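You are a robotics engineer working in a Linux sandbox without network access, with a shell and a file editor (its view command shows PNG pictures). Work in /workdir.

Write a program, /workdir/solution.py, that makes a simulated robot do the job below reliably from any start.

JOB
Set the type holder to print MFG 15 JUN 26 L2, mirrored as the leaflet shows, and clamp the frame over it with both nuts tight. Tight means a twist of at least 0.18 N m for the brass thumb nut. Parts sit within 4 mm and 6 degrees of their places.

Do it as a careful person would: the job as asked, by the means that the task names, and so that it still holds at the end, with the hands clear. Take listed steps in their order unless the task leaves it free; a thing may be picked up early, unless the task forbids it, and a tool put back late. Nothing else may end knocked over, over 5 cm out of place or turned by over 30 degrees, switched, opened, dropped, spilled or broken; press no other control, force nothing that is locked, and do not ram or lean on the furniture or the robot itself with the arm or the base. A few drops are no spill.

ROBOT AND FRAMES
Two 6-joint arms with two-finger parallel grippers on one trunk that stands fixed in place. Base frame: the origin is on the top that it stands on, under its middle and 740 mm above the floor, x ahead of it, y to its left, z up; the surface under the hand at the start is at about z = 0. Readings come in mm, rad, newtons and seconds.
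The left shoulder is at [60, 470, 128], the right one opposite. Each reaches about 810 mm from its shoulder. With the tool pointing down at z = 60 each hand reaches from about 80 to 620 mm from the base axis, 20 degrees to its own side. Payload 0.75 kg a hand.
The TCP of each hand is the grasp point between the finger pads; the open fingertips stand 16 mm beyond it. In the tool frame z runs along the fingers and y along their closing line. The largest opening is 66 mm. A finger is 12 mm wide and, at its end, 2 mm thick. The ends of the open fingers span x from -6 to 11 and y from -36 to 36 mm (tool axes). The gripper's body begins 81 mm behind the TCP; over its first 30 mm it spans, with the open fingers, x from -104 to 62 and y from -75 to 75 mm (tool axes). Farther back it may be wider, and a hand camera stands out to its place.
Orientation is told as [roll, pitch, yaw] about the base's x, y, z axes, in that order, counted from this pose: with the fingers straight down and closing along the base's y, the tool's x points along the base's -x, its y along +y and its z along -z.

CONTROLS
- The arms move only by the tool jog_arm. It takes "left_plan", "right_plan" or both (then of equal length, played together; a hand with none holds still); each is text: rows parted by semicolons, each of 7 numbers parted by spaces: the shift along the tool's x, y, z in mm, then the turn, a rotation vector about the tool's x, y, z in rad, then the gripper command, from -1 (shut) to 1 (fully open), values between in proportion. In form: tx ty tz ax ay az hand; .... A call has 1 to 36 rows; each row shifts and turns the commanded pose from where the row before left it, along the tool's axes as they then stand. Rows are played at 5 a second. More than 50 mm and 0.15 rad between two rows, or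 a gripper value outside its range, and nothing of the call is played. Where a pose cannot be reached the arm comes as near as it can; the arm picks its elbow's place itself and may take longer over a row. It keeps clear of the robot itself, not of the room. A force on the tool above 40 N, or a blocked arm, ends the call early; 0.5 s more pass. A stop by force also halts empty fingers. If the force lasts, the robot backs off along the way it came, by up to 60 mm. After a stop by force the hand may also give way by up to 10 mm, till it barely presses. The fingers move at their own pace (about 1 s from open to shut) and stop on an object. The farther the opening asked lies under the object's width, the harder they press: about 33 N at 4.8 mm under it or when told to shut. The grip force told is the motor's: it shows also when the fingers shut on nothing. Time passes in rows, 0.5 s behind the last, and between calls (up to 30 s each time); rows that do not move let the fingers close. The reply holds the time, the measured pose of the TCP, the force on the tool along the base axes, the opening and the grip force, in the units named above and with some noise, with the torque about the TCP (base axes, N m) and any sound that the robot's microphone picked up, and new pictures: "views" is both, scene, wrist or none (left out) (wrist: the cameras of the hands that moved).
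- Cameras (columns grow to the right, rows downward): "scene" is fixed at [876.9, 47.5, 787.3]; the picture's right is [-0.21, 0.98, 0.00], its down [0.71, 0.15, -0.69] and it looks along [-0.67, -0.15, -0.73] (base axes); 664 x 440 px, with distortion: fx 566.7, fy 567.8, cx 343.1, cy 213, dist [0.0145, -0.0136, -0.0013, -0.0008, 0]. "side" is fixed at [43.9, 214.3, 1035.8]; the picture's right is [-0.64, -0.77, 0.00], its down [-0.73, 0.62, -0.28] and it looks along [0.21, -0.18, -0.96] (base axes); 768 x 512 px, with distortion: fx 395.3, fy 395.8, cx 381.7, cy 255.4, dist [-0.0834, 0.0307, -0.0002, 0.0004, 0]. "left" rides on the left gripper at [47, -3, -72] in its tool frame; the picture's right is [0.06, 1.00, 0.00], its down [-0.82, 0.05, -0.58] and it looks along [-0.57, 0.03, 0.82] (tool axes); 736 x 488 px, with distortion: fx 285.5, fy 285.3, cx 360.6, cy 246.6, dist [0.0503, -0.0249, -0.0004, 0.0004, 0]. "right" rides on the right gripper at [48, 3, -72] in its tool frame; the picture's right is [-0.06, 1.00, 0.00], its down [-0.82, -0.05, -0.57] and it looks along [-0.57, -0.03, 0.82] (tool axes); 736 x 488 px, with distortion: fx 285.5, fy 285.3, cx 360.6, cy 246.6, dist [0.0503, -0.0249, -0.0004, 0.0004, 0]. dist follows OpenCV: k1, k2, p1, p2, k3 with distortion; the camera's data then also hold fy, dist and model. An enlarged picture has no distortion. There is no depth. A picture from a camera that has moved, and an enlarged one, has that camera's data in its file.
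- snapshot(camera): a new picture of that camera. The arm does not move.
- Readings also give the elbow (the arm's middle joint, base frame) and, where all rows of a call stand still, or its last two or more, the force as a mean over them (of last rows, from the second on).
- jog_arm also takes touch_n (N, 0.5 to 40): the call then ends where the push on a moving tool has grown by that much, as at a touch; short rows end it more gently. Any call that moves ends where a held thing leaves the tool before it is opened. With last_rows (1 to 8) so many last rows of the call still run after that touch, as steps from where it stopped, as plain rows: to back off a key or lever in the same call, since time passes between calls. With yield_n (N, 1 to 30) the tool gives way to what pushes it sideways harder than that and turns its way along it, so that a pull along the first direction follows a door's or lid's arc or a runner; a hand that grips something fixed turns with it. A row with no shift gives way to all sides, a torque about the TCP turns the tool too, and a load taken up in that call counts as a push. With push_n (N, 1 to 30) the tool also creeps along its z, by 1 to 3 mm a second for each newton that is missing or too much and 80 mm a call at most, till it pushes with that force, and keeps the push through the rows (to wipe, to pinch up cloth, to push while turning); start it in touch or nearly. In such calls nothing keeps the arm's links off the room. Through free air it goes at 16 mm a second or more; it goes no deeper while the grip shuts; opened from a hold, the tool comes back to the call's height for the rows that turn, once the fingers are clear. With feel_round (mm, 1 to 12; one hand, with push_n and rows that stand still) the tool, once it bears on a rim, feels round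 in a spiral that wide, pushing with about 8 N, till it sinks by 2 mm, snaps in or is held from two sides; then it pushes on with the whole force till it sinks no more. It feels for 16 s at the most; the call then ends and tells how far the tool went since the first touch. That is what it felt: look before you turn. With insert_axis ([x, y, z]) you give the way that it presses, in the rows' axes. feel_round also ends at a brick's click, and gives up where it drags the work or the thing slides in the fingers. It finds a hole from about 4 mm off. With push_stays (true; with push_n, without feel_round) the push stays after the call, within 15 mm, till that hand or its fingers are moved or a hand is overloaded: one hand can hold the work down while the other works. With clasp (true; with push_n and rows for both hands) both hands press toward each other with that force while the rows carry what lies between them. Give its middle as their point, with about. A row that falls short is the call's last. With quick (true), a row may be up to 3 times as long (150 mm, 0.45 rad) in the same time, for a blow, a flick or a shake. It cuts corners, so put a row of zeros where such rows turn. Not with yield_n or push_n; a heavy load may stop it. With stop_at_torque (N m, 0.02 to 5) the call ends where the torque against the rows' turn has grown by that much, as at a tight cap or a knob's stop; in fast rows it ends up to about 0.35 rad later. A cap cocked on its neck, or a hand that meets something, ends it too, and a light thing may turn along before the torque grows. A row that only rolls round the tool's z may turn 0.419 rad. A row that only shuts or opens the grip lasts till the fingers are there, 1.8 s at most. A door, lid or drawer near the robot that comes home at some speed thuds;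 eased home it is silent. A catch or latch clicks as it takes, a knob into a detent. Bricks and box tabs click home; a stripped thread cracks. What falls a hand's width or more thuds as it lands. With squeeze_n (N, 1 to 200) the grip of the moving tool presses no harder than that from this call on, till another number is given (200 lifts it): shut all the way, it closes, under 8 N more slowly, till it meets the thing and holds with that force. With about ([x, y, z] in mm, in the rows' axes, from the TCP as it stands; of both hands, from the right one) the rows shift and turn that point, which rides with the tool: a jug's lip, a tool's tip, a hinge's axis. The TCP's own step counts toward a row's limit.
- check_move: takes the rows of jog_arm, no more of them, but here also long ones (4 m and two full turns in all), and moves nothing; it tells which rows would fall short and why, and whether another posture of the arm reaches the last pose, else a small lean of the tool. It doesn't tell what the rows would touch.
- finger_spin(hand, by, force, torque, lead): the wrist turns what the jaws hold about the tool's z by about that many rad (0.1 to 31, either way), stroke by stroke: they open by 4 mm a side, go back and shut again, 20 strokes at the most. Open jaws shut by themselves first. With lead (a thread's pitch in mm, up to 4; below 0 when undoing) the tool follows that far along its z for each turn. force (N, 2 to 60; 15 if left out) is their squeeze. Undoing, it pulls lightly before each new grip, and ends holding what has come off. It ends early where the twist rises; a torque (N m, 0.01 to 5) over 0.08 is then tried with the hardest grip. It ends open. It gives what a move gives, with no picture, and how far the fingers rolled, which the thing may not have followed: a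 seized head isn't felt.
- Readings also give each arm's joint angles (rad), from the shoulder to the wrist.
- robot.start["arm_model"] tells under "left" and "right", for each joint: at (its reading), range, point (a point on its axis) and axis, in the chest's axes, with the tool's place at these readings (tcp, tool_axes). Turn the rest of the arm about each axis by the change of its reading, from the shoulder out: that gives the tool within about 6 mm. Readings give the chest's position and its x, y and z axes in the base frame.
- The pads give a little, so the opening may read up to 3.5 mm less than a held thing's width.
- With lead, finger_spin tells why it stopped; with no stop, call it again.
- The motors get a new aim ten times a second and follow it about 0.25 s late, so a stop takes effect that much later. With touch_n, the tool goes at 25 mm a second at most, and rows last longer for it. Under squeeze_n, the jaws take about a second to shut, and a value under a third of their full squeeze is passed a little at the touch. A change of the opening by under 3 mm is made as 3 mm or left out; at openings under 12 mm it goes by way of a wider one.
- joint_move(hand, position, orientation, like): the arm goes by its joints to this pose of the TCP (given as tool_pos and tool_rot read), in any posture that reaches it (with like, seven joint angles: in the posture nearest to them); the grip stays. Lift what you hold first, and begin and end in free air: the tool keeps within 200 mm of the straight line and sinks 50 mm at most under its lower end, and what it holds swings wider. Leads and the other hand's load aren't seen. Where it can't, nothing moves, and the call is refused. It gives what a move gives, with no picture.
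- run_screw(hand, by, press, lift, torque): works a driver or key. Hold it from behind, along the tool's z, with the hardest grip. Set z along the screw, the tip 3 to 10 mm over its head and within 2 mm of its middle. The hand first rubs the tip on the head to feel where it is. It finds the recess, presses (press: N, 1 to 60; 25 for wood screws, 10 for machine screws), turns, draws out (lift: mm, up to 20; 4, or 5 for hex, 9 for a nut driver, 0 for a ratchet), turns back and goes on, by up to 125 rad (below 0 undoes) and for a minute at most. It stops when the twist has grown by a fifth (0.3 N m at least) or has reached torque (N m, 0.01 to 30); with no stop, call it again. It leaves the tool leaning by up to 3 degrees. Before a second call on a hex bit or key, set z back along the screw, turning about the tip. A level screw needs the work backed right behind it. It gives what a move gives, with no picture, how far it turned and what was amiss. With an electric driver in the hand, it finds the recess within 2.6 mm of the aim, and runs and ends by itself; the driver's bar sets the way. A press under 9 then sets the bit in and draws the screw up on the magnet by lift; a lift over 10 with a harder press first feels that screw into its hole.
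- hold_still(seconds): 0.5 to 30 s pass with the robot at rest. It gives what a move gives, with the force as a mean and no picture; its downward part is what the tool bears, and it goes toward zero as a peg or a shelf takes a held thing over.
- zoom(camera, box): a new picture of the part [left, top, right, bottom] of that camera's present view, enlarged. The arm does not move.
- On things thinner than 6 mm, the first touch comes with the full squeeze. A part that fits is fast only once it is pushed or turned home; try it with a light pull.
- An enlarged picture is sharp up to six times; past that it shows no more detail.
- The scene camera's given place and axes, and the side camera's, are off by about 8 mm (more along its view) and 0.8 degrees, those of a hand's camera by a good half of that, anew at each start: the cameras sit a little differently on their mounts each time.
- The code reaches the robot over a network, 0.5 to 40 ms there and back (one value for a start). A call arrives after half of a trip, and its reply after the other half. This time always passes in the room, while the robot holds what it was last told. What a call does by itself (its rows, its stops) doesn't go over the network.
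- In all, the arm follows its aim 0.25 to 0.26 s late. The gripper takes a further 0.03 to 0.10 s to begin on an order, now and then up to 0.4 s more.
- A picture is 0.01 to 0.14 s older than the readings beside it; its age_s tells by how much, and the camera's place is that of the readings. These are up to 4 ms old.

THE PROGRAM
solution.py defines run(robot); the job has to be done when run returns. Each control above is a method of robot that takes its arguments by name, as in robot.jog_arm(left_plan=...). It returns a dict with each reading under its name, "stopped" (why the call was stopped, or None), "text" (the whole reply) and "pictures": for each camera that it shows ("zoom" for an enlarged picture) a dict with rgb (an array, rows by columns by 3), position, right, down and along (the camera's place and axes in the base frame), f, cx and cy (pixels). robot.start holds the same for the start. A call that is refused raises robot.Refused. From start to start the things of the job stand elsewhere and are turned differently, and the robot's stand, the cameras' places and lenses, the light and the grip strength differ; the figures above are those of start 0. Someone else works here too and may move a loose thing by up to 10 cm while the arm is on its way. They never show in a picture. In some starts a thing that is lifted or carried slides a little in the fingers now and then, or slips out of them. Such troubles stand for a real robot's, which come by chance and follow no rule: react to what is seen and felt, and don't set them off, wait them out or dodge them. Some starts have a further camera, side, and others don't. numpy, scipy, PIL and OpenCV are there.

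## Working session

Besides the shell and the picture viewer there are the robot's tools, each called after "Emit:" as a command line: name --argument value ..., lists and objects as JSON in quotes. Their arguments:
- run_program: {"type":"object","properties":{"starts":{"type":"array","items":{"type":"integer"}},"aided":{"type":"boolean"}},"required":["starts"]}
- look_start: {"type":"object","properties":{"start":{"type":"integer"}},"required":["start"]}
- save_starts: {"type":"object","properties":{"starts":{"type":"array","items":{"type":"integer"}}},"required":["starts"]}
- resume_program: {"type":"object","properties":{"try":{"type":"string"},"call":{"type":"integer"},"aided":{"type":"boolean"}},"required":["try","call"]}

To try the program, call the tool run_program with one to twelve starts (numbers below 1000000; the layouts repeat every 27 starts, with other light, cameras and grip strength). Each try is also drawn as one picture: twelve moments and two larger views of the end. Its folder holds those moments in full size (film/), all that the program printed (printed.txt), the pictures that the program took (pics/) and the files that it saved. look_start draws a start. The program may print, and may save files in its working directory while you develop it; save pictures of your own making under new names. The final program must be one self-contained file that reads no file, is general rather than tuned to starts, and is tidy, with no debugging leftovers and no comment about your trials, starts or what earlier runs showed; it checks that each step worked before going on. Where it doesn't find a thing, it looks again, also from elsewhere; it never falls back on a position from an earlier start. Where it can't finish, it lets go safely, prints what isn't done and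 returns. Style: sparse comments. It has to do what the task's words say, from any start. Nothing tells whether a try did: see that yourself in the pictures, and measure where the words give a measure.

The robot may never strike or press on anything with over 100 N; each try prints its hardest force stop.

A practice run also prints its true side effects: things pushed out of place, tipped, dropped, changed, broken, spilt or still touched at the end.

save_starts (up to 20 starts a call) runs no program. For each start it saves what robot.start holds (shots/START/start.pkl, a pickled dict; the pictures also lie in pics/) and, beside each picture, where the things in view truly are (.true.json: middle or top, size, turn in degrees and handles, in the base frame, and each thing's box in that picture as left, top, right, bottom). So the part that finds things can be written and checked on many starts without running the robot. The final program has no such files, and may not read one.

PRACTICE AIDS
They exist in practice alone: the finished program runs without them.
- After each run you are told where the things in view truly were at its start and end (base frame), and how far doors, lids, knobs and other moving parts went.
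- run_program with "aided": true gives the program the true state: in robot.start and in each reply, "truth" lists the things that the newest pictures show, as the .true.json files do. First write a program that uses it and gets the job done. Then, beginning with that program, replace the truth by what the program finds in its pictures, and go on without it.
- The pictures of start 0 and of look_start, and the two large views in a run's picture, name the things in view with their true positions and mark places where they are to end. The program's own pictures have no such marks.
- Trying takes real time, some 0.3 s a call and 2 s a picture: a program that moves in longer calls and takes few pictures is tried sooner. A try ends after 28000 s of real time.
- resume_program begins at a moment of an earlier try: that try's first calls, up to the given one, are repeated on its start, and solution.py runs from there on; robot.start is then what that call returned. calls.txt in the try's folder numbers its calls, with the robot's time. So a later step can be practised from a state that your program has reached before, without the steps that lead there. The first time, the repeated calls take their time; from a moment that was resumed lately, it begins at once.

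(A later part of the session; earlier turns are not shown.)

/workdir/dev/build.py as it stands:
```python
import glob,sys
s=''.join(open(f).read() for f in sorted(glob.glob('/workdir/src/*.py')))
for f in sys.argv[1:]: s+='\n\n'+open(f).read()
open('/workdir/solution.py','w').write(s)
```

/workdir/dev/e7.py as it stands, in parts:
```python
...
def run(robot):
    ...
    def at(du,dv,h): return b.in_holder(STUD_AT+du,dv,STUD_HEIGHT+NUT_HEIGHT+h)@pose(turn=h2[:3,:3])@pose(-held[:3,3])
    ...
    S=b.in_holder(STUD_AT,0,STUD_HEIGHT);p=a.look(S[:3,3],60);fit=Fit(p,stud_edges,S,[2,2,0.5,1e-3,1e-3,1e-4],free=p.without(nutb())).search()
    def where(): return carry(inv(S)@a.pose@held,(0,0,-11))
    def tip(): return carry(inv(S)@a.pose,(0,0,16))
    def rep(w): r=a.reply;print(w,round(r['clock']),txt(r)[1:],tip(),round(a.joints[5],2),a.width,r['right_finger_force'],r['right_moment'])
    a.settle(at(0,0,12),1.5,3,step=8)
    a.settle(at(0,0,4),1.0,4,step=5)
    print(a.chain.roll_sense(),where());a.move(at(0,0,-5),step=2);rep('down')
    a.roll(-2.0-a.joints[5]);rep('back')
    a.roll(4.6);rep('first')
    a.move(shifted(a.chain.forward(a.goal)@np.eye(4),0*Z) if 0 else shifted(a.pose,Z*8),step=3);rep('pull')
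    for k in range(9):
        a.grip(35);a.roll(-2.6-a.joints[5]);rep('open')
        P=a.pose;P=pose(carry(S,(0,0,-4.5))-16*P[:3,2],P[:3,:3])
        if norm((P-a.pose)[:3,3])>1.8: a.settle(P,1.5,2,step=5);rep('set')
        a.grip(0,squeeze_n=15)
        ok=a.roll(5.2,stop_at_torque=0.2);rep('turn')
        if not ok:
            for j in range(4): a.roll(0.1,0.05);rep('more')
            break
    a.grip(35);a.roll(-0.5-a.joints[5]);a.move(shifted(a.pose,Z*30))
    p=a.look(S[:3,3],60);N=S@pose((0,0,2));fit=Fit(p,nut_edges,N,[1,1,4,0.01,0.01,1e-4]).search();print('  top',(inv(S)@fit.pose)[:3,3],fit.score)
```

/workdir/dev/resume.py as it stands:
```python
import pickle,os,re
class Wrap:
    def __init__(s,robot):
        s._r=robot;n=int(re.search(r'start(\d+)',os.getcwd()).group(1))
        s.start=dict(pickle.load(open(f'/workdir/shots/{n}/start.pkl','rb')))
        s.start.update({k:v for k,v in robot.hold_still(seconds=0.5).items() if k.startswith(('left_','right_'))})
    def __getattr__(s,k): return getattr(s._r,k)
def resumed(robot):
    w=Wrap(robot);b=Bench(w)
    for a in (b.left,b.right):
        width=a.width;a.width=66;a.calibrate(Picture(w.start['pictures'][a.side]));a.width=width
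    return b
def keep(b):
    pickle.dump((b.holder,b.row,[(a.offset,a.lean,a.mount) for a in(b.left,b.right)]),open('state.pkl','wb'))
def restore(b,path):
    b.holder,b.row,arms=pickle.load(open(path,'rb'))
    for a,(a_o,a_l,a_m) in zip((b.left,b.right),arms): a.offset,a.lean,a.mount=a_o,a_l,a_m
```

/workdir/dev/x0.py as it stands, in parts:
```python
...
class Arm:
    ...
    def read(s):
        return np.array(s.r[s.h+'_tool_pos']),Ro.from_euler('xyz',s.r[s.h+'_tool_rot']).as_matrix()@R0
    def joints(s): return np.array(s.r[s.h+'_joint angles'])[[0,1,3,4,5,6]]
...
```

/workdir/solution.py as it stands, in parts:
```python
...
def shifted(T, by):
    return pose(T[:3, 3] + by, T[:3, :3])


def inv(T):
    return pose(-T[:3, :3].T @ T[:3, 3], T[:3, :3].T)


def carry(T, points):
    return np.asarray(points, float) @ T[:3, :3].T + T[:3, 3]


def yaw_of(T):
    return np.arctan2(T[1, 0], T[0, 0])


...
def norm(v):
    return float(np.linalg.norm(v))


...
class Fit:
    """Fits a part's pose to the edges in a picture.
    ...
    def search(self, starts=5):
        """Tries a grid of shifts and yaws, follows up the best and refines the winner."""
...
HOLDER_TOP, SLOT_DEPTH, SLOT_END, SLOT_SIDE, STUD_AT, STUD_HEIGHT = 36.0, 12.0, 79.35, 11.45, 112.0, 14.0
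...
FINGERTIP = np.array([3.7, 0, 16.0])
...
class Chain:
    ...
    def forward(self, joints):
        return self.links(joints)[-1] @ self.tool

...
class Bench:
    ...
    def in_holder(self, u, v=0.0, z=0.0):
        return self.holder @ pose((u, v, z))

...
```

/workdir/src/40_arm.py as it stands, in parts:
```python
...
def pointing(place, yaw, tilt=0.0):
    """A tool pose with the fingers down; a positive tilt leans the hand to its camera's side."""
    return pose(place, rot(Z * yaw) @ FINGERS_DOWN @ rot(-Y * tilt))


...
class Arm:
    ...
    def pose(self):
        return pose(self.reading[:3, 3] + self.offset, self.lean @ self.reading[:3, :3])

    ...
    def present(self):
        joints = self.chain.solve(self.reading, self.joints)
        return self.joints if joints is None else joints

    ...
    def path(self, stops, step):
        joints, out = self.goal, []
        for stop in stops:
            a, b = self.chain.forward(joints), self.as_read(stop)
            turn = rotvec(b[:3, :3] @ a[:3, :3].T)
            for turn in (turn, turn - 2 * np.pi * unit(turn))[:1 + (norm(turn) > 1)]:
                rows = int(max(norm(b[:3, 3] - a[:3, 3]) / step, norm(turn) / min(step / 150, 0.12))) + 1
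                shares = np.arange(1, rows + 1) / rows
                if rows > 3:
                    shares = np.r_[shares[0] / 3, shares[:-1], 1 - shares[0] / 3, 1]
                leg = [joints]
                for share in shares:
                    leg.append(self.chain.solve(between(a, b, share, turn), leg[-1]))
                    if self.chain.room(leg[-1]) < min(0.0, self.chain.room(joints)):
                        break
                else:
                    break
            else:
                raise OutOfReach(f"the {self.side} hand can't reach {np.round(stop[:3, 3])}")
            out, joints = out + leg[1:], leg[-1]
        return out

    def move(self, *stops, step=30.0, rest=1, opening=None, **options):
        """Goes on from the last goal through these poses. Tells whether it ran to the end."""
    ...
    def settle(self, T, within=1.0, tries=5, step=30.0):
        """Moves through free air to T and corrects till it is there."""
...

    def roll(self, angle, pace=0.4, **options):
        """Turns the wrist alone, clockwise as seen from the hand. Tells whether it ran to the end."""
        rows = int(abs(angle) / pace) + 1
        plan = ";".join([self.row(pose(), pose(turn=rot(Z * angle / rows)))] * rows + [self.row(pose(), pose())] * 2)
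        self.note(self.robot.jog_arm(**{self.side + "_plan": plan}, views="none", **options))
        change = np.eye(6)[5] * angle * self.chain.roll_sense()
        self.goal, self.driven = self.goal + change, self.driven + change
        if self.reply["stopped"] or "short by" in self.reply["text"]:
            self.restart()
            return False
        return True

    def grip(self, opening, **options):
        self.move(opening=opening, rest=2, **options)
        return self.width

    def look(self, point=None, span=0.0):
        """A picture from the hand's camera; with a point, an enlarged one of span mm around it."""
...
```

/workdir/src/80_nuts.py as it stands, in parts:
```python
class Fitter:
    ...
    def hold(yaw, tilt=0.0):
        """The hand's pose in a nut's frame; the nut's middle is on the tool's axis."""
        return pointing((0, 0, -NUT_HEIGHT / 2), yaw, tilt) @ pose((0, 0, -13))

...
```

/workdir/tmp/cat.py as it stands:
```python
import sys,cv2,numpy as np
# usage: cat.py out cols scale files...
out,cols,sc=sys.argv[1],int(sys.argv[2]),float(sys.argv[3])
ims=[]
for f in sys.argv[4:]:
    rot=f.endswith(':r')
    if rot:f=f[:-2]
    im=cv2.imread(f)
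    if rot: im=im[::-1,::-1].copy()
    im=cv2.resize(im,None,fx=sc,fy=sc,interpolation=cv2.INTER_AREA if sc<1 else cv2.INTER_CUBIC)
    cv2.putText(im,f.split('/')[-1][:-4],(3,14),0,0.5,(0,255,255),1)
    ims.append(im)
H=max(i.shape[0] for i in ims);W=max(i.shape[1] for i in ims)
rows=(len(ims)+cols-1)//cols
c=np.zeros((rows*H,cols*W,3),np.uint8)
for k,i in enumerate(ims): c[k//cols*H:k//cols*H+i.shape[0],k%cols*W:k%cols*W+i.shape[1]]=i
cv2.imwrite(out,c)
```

Emit:
resume_program --try "015_start0" --call 283

```text
start 0: the program ran to its end; ended at 516 s after 83 calls; force stops 3, the hardest at 45 N; side effects: none; picture: runs/020_start0/film.png
truly, at the start (base frame, mm): mfg type middle [237.0, 238.0, 19.0], turned -81.0 degrees; figure one type middle [135.0, 163.0, 19.0], turned -81.0 degrees; figure five type middle [200.0, 114.0, 19.0], turned -81.0 degrees; june type middle [173.0, 286.0, 19.0], turned -81.0 degrees; figure two type middle [117.0, 278.0, 19.0], turned -81.0 degrees; figure six type middle [255.0, 123.0, 19.0], turned -81.0 degrees; letter l type middle [182.0, 229.0, 19.0], turned -81.0 degrees; figure two type middle [246.0, 180.0, 19.0], turned -81.0 degrees; clamp frame middle [365.0, -340.0, 17.0], turned -101.0 degrees; brass thumb nut middle [166.0, -306.0, 6.0], turned 48.0 degrees; brass thumb nut middle [260.0, -358.0, 6.0], turned 91.0 degrees; leaflet middle [524.0, 52.0, 133.0], turned -105.0 degrees; july type middle [191.0, 172.0, 19.0], turned -81.0 degrees; type case middle [186.0, 200.0, 6.0], turned -81.0 degrees; exp type middle [144.0, 106.0, 19.0], turned -81.0 degrees; figure three type middle [228.0, 295.0, 19.0], turned -81.0 degrees
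truly, at the end (base frame, mm): mfg type middle [285.0, -111.0, 39.0], turned -90.0 degrees; figure one type middle [285.0, -86.0, 39.0], turned -90.0 degrees; figure five type middle [285.0, -72.0, 39.0], turned -90.0 degrees; june type middle [285.0, -47.0, 39.0], turned -90.0 degrees; figure two type middle [285.0, 20.0, 39.0], turned -90.0 degrees; figure six type middle [285.0, -8.0, 39.0], turned -90.0 degrees; letter l type middle [285.0, 6.0, 39.0], turned -90.0 degrees; figure two type middle [285.0, -22.0, 39.0], turned -90.0 degrees; clamp frame middle [285.0, -49.0, 39.0], turned -90.0 degrees; brass thumb nut middle [166.0, -306.0, 6.0], turned 48.0 degrees; brass thumb nut middle [285.0, -162.0, 51.0], turned -64.0 degrees; frame rest middle [365.0, -340.0, 7.0], turned -101.0 degrees; figure three type middle [228.0, 295.0, 19.0], turned -81.0 degrees; figure seven type middle [126.0, 220.0, 19.0], turned -81.0 degrees; type case middle [186.0, 200.0, 6.0], turned -81.0 degrees; july type middle [191.0, 172.0, 19.0], turned -81.0 degrees
he arm was blocked (hand on something outside); the commanded pose is now the measured one'] [-28.9 -22.7  11.1] -2.73 34.8 0.1 [-0.16, 0.02, -0.07]
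turn 444 ['stops so far: 4'] [-27.  -22.9  10.6] 2.47 0.0 9.1 [0.1, -0.07, 0.0]
open 450 ['stops so far: 4'] [-27.5 -24.4  10.6] -2.59 35.0 0.3 [-0.11, 0.21, -0.12]
set 454 ['stops so far: 5, the hardest at 41 N', 'stopped in row 8 (right hand): the force on the tool passed its limit at 41 N (the readings are from after the stop); the commanded pose is now the measured one'] [-28.1 -24.3  11.7] -2.73 34.8 0.0 [-0.11, -0.01, -0.08]
turn 460 ['stops so far: 5, the hardest at 41 N'] [-26.1 -24.5  11.2] 2.47 0.0 26.0 [0.06, -0.05, 0.08]
open 465 ['stops so far: 5, the hardest at 41 N'] [-27.1 -24.1  11.1] -2.59 35.0 0.0 [-0.08, 0.07, -0.08]
set 470 ['stops so far: 6, the hardest at 45 N', 'stopped in row 7 (right hand): the force on the tool passed its limit at 45 N (the readings are from after the stop); the commanded pose is now the measured one'] [-26.9 -24.8  12.4] -2.73 34.5 0.0 [-0.02, 0.01, 0.0]
turn 476 ['stops so far: 6, the hardest at 45 N'] [-26.3 -25.3  12.4] 2.46 0.0 0.0 [-0.02, 0.1, 0.1]
open 481 ['stops so far: 6, the hardest at 45 N'] [-26.  -24.8  12.4] -2.6 35.0 0.0 [0.01, 0.14, -0.08]
set 485 ['stops so far: 7, the hardest at 45 N', 'stopped in row 6 (right hand): the force on the tool passed its limit at 43 N (the readings are from after the stop); the commanded pose is now the measured one'] [-24.  -24.2  13.5] -2.74 34.8 0.0 [0.11, -0.07, 0.0]
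turn 494 ['stops so far: 7, the hardest at 45 N'] [-24.1 -24.3  13.4] 2.46 0.0 2.6 [-0.02, 0.09, 0.1]
open 498 ['stops so far: 7, the hardest at 45 N'] [-24.2 -24.   13.2] -2.6 35.0 0.1 [-0.04, -0.07, -0.03]
set 503 ['stops so far: 7, the hardest at 45 N'] [-5.8  2.7  3.9] -2.74 33.2 0.0 [-0.1, 0.29, -0.16]
turn 506 ['stops so far: 7, the hardest at 45 N', 'stopped in row 3 (right hand): the held thing left the tool; the commanded pose is now the measured one'] [ 7.6 15.9 -3.4] -2.07 6.8 2.7 [-0.06, 0.01, 0.0]
more 508 ['stops so far: 7, the hardest at 45 N'] [ 6.1 16.1 -2.3] -1.99 0.0 25.5 [0.03, -0.16, 0.06]
more 509 ['stops so far: 7, the hardest at 45 N'] [ 6.  16.2 -2.2] -1.89 0.0 26.0 [0.05, -0.12, -0.01]
more 510 ['stops so far: 7, the hardest at 45 N'] [ 5.9 16.2 -2.2] -1.78 0.0 26.0 [-0.04, 0.03, 0.13]
more 512 ['stops so far: 7, the hardest at 45 N'] [ 5.8 16.5 -2.2] -1.69 0.0 25.8 [0.04, -0.1, 0.06]
  top [-0.3 -0.7  3. ] 0.21374045801526717
```

```bash
cd /workdir/runs/020_start0 && head -22 printed.txt | cut -c1-260
```

```text
[array([ 266.2, -346.7,    9.3]), array([ 171.8, -295.9,    9. ])]
held [-0.3 -0.1  6.9] [-127.1  127.4    0.2]
1.0 [ 0.1 -0.2  3.3]
down 371 [] [0.1 0.2 3.2] -0.59 24.5 33.2 [-0.23, 0.08, -0.01]
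back 373 [] [-0.7 11.5 -1.2] -1.99 20.5 32.9 [0.14, -0.36, -0.13]
first 376 ['stopped in row 12 (right hand): the held thing left the tool; the commanded pose is now the measured one'] [-16.4 -14.9  -1.3] 2.48 0.0 21.9 [-0.11, 0.02, -0.07]
pull 378 [] [-15.5 -15.8   3.6] 2.48 0.0 21.5 [0.08, -0.1, -0.03]
open 382 [] [-21.7 -27.3   8.5] -2.59 34.5 0.0 [0.03, 0.16, -0.17]
set 387 ['stops so far: 1', 'stopped in row 8 (right hand): the arm was blocked (hand on something outside); the commanded pose is now the measured one'] [-29.9 -18.5   8.4] -2.7 34.8 0.1 [-0.06, 0.07, -0.08]
turn 394 ['stops so far: 1'] [-29.  -18.1   8.5] 2.49 0.0 7.4 [-0.13, -0.01, 0.14]
open 398 ['stops so far: 1'] [-29.5 -20.1   8.6] -2.6 35.0 0.1 [-0.11, 0.06, -0.09]
set 404 ['stops so far: 2', 'stopped in row 11 (right hand): the arm was blocked (hand on something outside); the commanded pose is now the measured one'] [-29.3 -19.3   9.8] -2.7 34.8 0.0 [-0.15, -0.01, -0.02]
turn 410 ['stops so far: 2'] [-28.5 -18.9   9.5] 2.49 0.0 8.1 [0.02, -0.13, 0.14]
open 415 ['stops so far: 2'] [-29.3 -21.7   9.6] -2.58 34.8 0.2 [0.1, 0.03, -0.18]
set 420 ['stops so far: 3', 'stopped in row 9 (right hand): the arm was blocked (hand on something outside); the commanded pose is now the measured one'] [-29.2 -20.8  10.3] -2.7 34.8 0.2 [-0.13, 0.02, -0.05]
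turn 428 ['stops so far: 3'] [-27.  -20.5  10. ] 2.49 0.0 0.1 [0.12, -0.06, -0.02]
open 433 ['stops so far: 3'] [-29.3 -22.6  10.1] -2.6 35.0 0.0 [-0.11, 0.02, -0.02]
set 438 ['stops so far: 4', 'stopped in row 9 (right hand): the arm was blocked (hand on something outside); the commanded pose is now the measured one'] [-28.9 -22.7  11.1] -2.73 34.8 0.1 [-0.16, 0.02, -0.07]
turn 444 ['stops so far: 4'] [-27.  -22.9  10.6] 2.47 0.0 9.1 [0.1, -0.07, 0.0]
open 450 ['stops so far: 4'] [-27.5 -24.4  10.6] -2.59 35.0 0.3 [-0.11, 0.21, -0.12]
set 454 ['stops so far: 5, the hardest at 41 N', 'stopped in row 8 (right hand): the force on the tool passed its limit at 41 N (the readings are from after the stop); the commanded pose is now the measured one'] [-28.1 -24.3  11.7] -2.73 34.8 0.0 [-0.11, -0.0
turn 460 ['stops so far: 5, the hardest at 41 N'] [-26.1 -24.5  11.2] 2.47 0.0 26.0 [0.06, -0.05, 0.08]
```

```bash
cd /workdir/runs/020_start0 && ls film | tr '\n' ' '; sed -n 305,314p calls.txt | cut -c1-200; python3 - <<'E'
import cv2,glob,numpy as np
fs=sorted(glob.glob('film/*'))
print(cv2.imread(fs[0]).shape)
E
python3 ../../tmp/cat.py ../../tmp/a.png 3 0.65 $(ls film/* | sed -n '3,8p')
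```

```text
00_340s.png 01_359s.png 02_359s.png 03_379s.png 04_401s.png 05_422s.png 06_422s.png 07_446s.png 08_470s.png 09_495s.png 10_495s.png 11_516s.png 305 368.2 s jog_arm
306 369.1 s jog_arm
307 371.2 s jog_arm
308 372.9 s jog_arm
309 376.3 s jog_arm
310 377.6 s jog_arm
311 379.0 s jog_arm
312 382.5 s jog_arm
313 385.2 s jog_arm
314 387.3 s jog_arm
(400, 640, 3)
```

View /workdir/tmp/a.png

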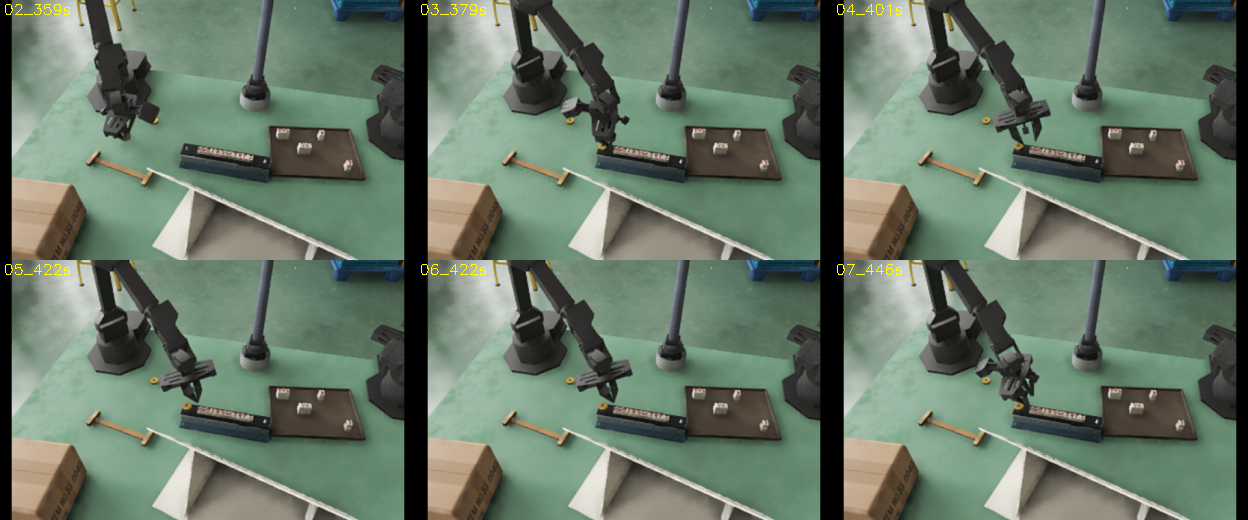

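```bash
cd /workdir && python3 - <<'E'
s=open('src/40_arm.py').read()
s=s[:s.index("    def roll(self")]+s[s.index("    def grip(self, opening"):]
s=s.replace("norm(turn) / min(step / 150, 0.12)","norm(turn) / min(step / 150, 0.135)")
open('src/40_arm.py','w').write(s)
s=open('src/80_nuts.py').read()
s=s.replace('''the nut's middle is on the tool's axis."""''','''the nut's middle is between the fingertips."""''').replace("pose((0, 0, -13))","pose(3 * Z - FINGERTIP)")
open('src/80_nuts.py','w').write(s)
s=open('dev/e7.py').read()
s=s[:s.index("    def where()")]+'''    def where(): return carry(inv(S)@a.pose@held,(0,0,-11))
    def tip(): return carry(inv(S)@a.pose,FINGERTIP)
    def rep(w): r=a.reply;print(w,round(r['clock']),r['stopped'],tip(),round(a.joints[5],2),a.width,r['right_finger_force'],r['right_moment'][2],round((a.driven[5]-a.present()[5])*1000))
    def turn(angle,z,point=FINGERTIP,step=21,**k):
        R=a.pose[:3,:3];y=yaw_of(a.pose)-np.pi;n=int(abs(angle)/0.13)+1
        return a.move(*[pointing(carry(S,(0,0,z)),y-angle*(i+1)/n)@pose(-point) for i in range(n)],step=step,**k)
    a.settle(at(0,0,12),1.5,3,step=8)
    pt=np.r_[held[:2,3],16];turn(-2.4-a.joints[5],12,pt);a.settle(pointing(carry(S,(0,0,6)),yaw_of(a.pose)-np.pi)@pose(-pt),1.0,3,step=5);rep('above')
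    turn(0.01,-3,pt,step=2);rep('down')
    turn(2.5-a.joints[5],-3,pt);rep('first')
    turn(0.01,8,pt,step=3);rep('pull')
    turn(0.01,-2,pt,step=3)
    for k in range(11):
        a.grip(38);turn(-2.6-a.joints[5],-4);rep('open')
        a.grip(0,squeeze_n=15)
        ok=turn(5.2,-4,stop_at_torque=0.15);rep('turn')
        if not ok:
            for j in range(5): turn(0.06,-4);rep('more')
            keep(b)
            a.grip(0,squeeze_n=200)
            for j in range(5): turn(0.06,-4);rep('hard')
            break
    a.grip(38);a.move(shifted(a.pose,Z*30))
    p=a.look(S[:3,3],60);N=S@pose((0,0,2));fit=Fit(p,nut_edges,N,[1,1,4,0.01,0.01,1e-4]).search();print('  top',(inv(S)@fit.pose)[:3,3],fit.score)
'''
open('dev/e7.py','w').write(s)
E
python3 dev/build.py dev/resume.py dev/e7.py dev/debug.py && python3 -m py_compile solution.py
```

```text
(no output)
```

Emit:
resume_program --try "015_start0" --call 283

```text
start 0: the program ran to its end; ended at 581 s after 84 calls; force stops 0; side effects: none; picture: runs/021_start0/film.png
truly, at the start (base frame, mm): mfg type middle [237.0, 238.0, 19.0], turned -81.0 degrees; figure one type middle [135.0, 163.0, 19.0], turned -81.0 degrees; figure five type middle [200.0, 114.0, 19.0], turned -81.0 degrees; june type middle [173.0, 286.0, 19.0], turned -81.0 degrees; figure two type middle [117.0, 278.0, 19.0], turned -81.0 degrees; figure six type middle [255.0, 123.0, 19.0], turned -81.0 degrees; letter l type middle [182.0, 229.0, 19.0], turned -81.0 degrees; figure two type middle [246.0, 180.0, 19.0], turned -81.0 degrees; clamp frame middle [365.0, -340.0, 17.0], turned -101.0 degrees; brass thumb nut middle [166.0, -306.0, 6.0], turned 48.0 degrees; brass thumb nut middle [260.0, -358.0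, 6.0], turned 91.0 degrees; leaflet middle [524.0, 52.0, 133.0], turned -105.0 degrees; july type middle [191.0, 172.0, 19.0], turned -81.0 degrees; type case middle [186.0, 200.0, 6.0], turned -81.0 degrees; exp type middle [144.0, 106.0, 19.0], turned -81.0 degrees; figure three type middle [228.0, 295.0, 19.0], turned -81.0 degrees
truly, at the end (base frame, mm): mfg type middle [285.0, -111.0, 39.0], turned -90.0 degrees; figure one type middle [285.0, -86.0, 39.0], turned -90.0 degrees; figure five type middle [285.0, -72.0, 39.0], turned -90.0 degrees; june type middle [285.0, -47.0, 39.0], turned -90.0 degrees; figure two type middle [285.0, 20.0, 39.0], turned -90.0 degrees; figure six type middle [285.0, -8.0, 39.0], turned -90.0 degrees; letter l type middle [285.0, 6.0, 39.0], turned -90.0 degrees; figure two type middle [285.0, -22.0, 39.0], turned -90.0 degrees; clamp frame middle [284.0, -51.0, 39.0], turned -90.0 degrees; brass thumb nut middle [166.0, -306.0, 6.0], turned 48.0 degrees; brass thumb nut middle [285.0, -162.0, 47.0], turned -162.0 degrees; frame rest middle [365.0, -340.0, 7.0], turned -101.0 degrees; figure three type middle [228.0, 295.0, 19.0], turned -81.0 degrees; figure seven type middle [126.0, 220.0, 19.0], turned -81.0 degrees; type case middle [186.0, 200.0, 6.0], turned -81.0 degrees; july type middle [191.0, 172.0, 19.0], turned -81.0 degrees
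[array([ 265.9, -347.2,    9.6]), array([ 171.7, -296.2,   10. ])]
held [3.4 0.1 6.8] [-126.9  127.4    1.4]
above 372 None [0.1 1.1 6.5] -2.4 24.5 33.2 0.06 2
down 374 None [-1.9  0.3  0.8] -2.39 24.5 32.7 0.08 1
first 382 None [-1.8  0.7 -0.7] 2.47 24.5 33.1 0.17 6
pull 384 None [-1.   0.5  1.8] 2.48 24.5 33.4 -0.03 -2
open 397 None [ 0.8 -0.1 -4. ] -2.59 37.5 0.0 -0.05 1
turn 413 None [ 0.3  0.6 -3.9] 2.58 24.2 12.5 0.14 11
open 424 None [ 1.1 -0.9 -4.3] -2.59 38.2 0.1 -0.02 0
turn 436 None [-0.   0.6 -4.2] 2.59 24.2 16.4 0.06 -1
open 447 None [-0.1 -0.5 -3.7] -2.59 38.2 0.1 -0.08 -4
turn 464 None [-0.2  0.6 -3.7] 2.58 24.5 12.6 0.09 7
open 474 None [-0.3 -0.4 -3.9] -2.58 38.5 0.0 -0.06 -6
turn 492 None [-1.   0.4 -3.9] 2.6 24.5 12.2 0.14 4
open 503 None [ 0.3 -0.8 -4.1] -2.58 38.5 0.0 -0.09 -8
turn 520 None [ 0.3  0.3 -3.6] 2.59 24.2 12.6 0.08 -1
open 530 None [ 0.1 -0.5 -3.9] -2.58 38.2 0.0 -0.03 -8
turn 547 None [ 0.2  0.5 -3.6] 2.59 24.5 12.6 0.12 2
open 558 None [-0.5 -0.7 -3.4] -2.58 38.5 0.0 -0.05 -11
turn 568 stopped in row 26 (right hand): the torque grew by the amount asked; the commanded pose is now the measured one [-0.2 -2.4 -2.7] 0.39 24.5 12.5 -0.11 0
more 569 None [-0.3 -2.6 -2.8] 0.42 24.5 13.2 0.35 17
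more 570 None [-0.2 -3.  -2.8] 0.46 24.5 13.8 0.37 14
more 571 None [ 0.1 -3.4 -3. ] 0.5 24.8 13.8 0.31 15
more 572 None [ 0.2 -3.9 -3.2] 0.53 24.8 13.6 0.36 20
more 573 None [-0.  -4.8 -3.2] 0.58 25.0 14.1 0.36 13
hard 575 None [-0.2 -4.9 -3.2] 0.61 24.5 31.7 0.43 21
hard 576 None [-0.4 -5.  -3.3] 0.65 24.5 31.3 0.43 19
hard 577 None [-0.7 -5.6 -3.2] 0.7 24.2 30.8 0.27 7
hard 578 None [-0.9 -6.1 -3.2] 0.73 24.0 30.9 0.3 15
hard 578 None [-1.  -6.7 -3.3] 0.78 24.0 29.6 0.2 7
  top [-2.5  0.7  3.9] 0.4866666666666667
```

```bash
cd /workdir && grep -nE ' (55[0-9]|56[0-9])\.' runs/021_start0/calls.txt; cat > dev/e8.py <<'E'
def run(robot):
    b=resumed(robot);restore(b,'/workdir/runs/021_start0/state.pkl');a=b.right;S=b.in_holder(STUD_AT,0,STUD_HEIGHT);a.opening=38
    def tip(): return carry(inv(S)@a.pose,FINGERTIP)
    def rep(w):
        r=a.reply;t=[t for t in robot.snapshot(camera='right')['truth'] if 'nut' in t['name'] and t['centre'][2]>30]
        print(w,tip(),round(a.joints[5],2),a.width,r['right_finger_force'],r['right_moment'][2],round((a.driven[5]-a.present()[5])*1000),[(x['yaw'],x['foot_top_z'][0]) for x in t],[l for l in r['text'].split('\n') if not l.startswith(('left_','right_','chest','clock','left joints','right joints'))])
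    def turn(angle,z,point=FINGERTIP,step=21,**k):
        y=yaw_of(a.lean@a.chain.forward(a.goal)[:3,:3])-np.pi;n=int(abs(angle)/0.13)+1
        return a.move(*[pointing(carry(S,(0,0,z)),y-angle*(i+1)/n)@pose(-point) for i in range(n)],step=step,**k)
    a.grip(0,squeeze_n=200);rep('grip');turn(2.0,-4);rep('t')
    for j in range(18): turn(0.1,-4);rep('s')
    a.grip(38);rep('open');turn(-0.5,-4);rep('back')
    a.grip(0);rep('grip')
    for j in range(6): turn(0.05,-4);rep('s')
    a.grip(38);rep('open');a.move(shifted(a.pose,Z*30))
E
python3 dev/build.py dev/resume.py dev/e8.py dev/debug.py && python3 -m py_compile solution.py
```

```text
350:350 555.9 s jog_arm
351:351 557.5 s jog_arm
352:352 559.2 s jog_arm
353:353 568.4 s jog_arm
354:354 569.3 s jog_arm
```

Emit:
resume_program --try "021_start0" --call 351 --aided true

```text
start 0: the program ran to its end; ended at 593 s after 62 calls; force stops 0; side effects: none; picture: runs/022_start0/film.png
truly, at the start (base frame, mm): mfg type middle [237.0, 238.0, 19.0], turned -81.0 degrees; figure one type middle [135.0, 163.0, 19.0], turned -81.0 degrees; figure five type middle [200.0, 114.0, 19.0], turned -81.0 degrees; june type middle [173.0, 286.0, 19.0], turned -81.0 degrees; figure two type middle [117.0, 278.0, 19.0], turned -81.0 degrees; figure six type middle [255.0, 123.0, 19.0], turned -81.0 degrees; letter l type middle [182.0, 229.0, 19.0], turned -81.0 degrees; figure two type middle [246.0, 180.0, 19.0], turned -81.0 degrees; clamp frame middle [365.0, -340.0, 17.0], turned -101.0 degrees; brass thumb nut middle [166.0, -306.0, 6.0], turned 48.0 degrees; brass thumb nut middle [260.0, -358.0, 6.0], turned 91.0 degrees; leaflet middle [524.0, 52.0, 133.0], turned -105.0 degrees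; july type middle [191.0, 172.0, 19.0], turned -81.0 degrees; type case middle [186.0, 200.0, 6.0], turned -81.0 degrees; exp type middle [144.0, 106.0, 19.0], turned -81.0 degrees; figure three type middle [228.0, 295.0, 19.0], turned -81.0 degrees
truly, at the end (base frame, mm): mfg type middle [285.0, -111.0, 39.0], turned -90.0 degrees; figure one type middle [285.0, -86.0, 39.0], turned -90.0 degrees; figure five type middle [285.0, -72.0, 39.0], turned -90.0 degrees; june type middle [285.0, -47.0, 39.0], turned -90.0 degrees; figure two type middle [285.0, 20.0, 39.0], turned -90.0 degrees; figure six type middle [285.0, -8.0, 39.0], turned -90.0 degrees; letter l type middle [285.0, 6.0, 39.0], turned -90.0 degrees; figure two type middle [285.0, -22.0, 39.0], turned -90.0 degrees; clamp frame middle [284.0, -51.0, 39.0], turned -90.0 degrees; brass thumb nut middle [166.0, -306.0, 6.0], turned 48.0 degrees; brass thumb nut middle [285.0, -162.0, 47.0], turned -167.0 degrees; frame rest middle [365.0, -340.0, 7.0], turned -101.0 degrees; figure three type middle [228.0, 295.0, 19.0], turned -81.0 degrees; figure seven type middle [126.0, 220.0, 19.0], turned -81.0 degrees; type case middle [186.0, 200.0, 6.0], turned -81.0 degrees; july type middle [191.0, 172.0, 19.0], turned -81.0 degrees
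grip [-1.3 -1.5 -3.3] -2.59 24.0 32.5 -0.04 0 [(-77.0, 42.0)] []
t [-10.1   0.7  -2.6] -0.61 23.8 32.4 0.55 21 [(-166.0, 41.0)] []
s [-11.4   1.6  -2.6] -0.5 23.0 33.3 0.24 10 [(-166.0, 41.0)] []
s [-12.4   2.9  -2.3] -0.4 22.0 33.4 0.29 13 [(-166.0, 41.0)] []
s [-13.3   4.   -2. ] -0.31 21.2 32.9 0.39 16 [(-166.0, 41.0)] []
s [-14.2   6.3  -1.2] -0.2 19.2 32.6 0.08 2 [(-166.0, 41.0)] []
s [-14.3   7.7  -0.2] -0.1 17.8 32.9 0.11 5 [(-166.0, 41.0)] []
s [-14.4   9.2   0.1] 0.0 16.5 32.7 0.13 4 [(-166.0, 41.0)] []
s [-16.1  13.2   2.4] 0.08 0.0 23.3 -0.05 0 [(-166.0, 41.0)] ['stopped in row 2 (right hand): the held thing left the tool; the commanded pose is now the measured one']
s [-15.6  13.2   2.9] 0.18 0.0 23.3 0.11 -1 [(-166.0, 41.0)] []
s [-15.2  13.6   2.8] 0.29 0.0 23.6 0.03 -6 [(-166.0, 41.0)] []
s [-15.  14.   3.] 0.38 0.0 23.3 0.07 2 [(-166.0, 41.0)] []
s [-14.7  14.4   2.9] 0.48 0.0 24.0 0.08 -5 [(-166.0, 41.0)] []
s [-14.1  14.9   3. ] 0.59 0.0 23.4 0.11 -7 [(-166.0, 41.0)] []
s [-13.7  14.9   2.9] 0.68 0.0 23.3 0.06 2 [(-166.0, 41.0)] []
s [-13.   14.6   3.2] 0.78 0.0 23.8 -0.01 -7 [(-166.0, 41.0)] []
s [-12.3  14.8   3.1] 0.88 0.0 24.2 0.03 2 [(-166.0, 41.0)] []
s [-12.   13.3   5. ] 0.98 0.0 23.5 -0.03 -6 [(-166.0, 41.0)] []
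s [-4.8  8.   4.9] 1.08 0.0 23.9 0.06 -1 [(-166.0, 41.0)] []
s [-4.   7.2  5.2] 1.18 0.0 23.4 0.11 2 [(-166.0, 41.0)] []
open [0.3 1.1 0.6] 1.18 38.0 0.2 -0.03 -10 [(-166.0, 41.0)] []
back [ 0.6  0.1 -4.6] 0.69 38.0 0.0 -0.16 -6 [(-166.0, 41.0)] []
grip [-1.8 -1.2 -4.5] 0.69 24.5 32.9 -0.06 -6 [(-166.0, 41.0)] []
s [-1.8 -1.1 -4.5] 0.72 24.5 33.0 0.31 9 [(-166.0, 41.0)] []
s [-1.9 -1.7 -4.4] 0.78 24.5 32.4 0.29 3 [(-167.0, 41.0)] []
s [-2.  -1.5 -4.6] 0.83 24.5 33.0 0.25 3 [(-167.0, 41.0)] []
s [-2.1 -1.7 -4.7] 0.88 24.5 33.1 0.19 -1 [(-167.0, 41.0)] []
s [-2.1 -2.2 -4.6] 0.93 24.2 32.9 0.16 -1 [(-167.0, 41.0)] []
s [-2.1 -2.8 -4.8] 0.98 24.0 32.7 0.16 -4 [(-167.0, 41.0)] []
open [ 1.4 -0.7 -4.7] 0.98 38.0 0.1 0.04 -7 [(-167.0, 41.0)] []
```

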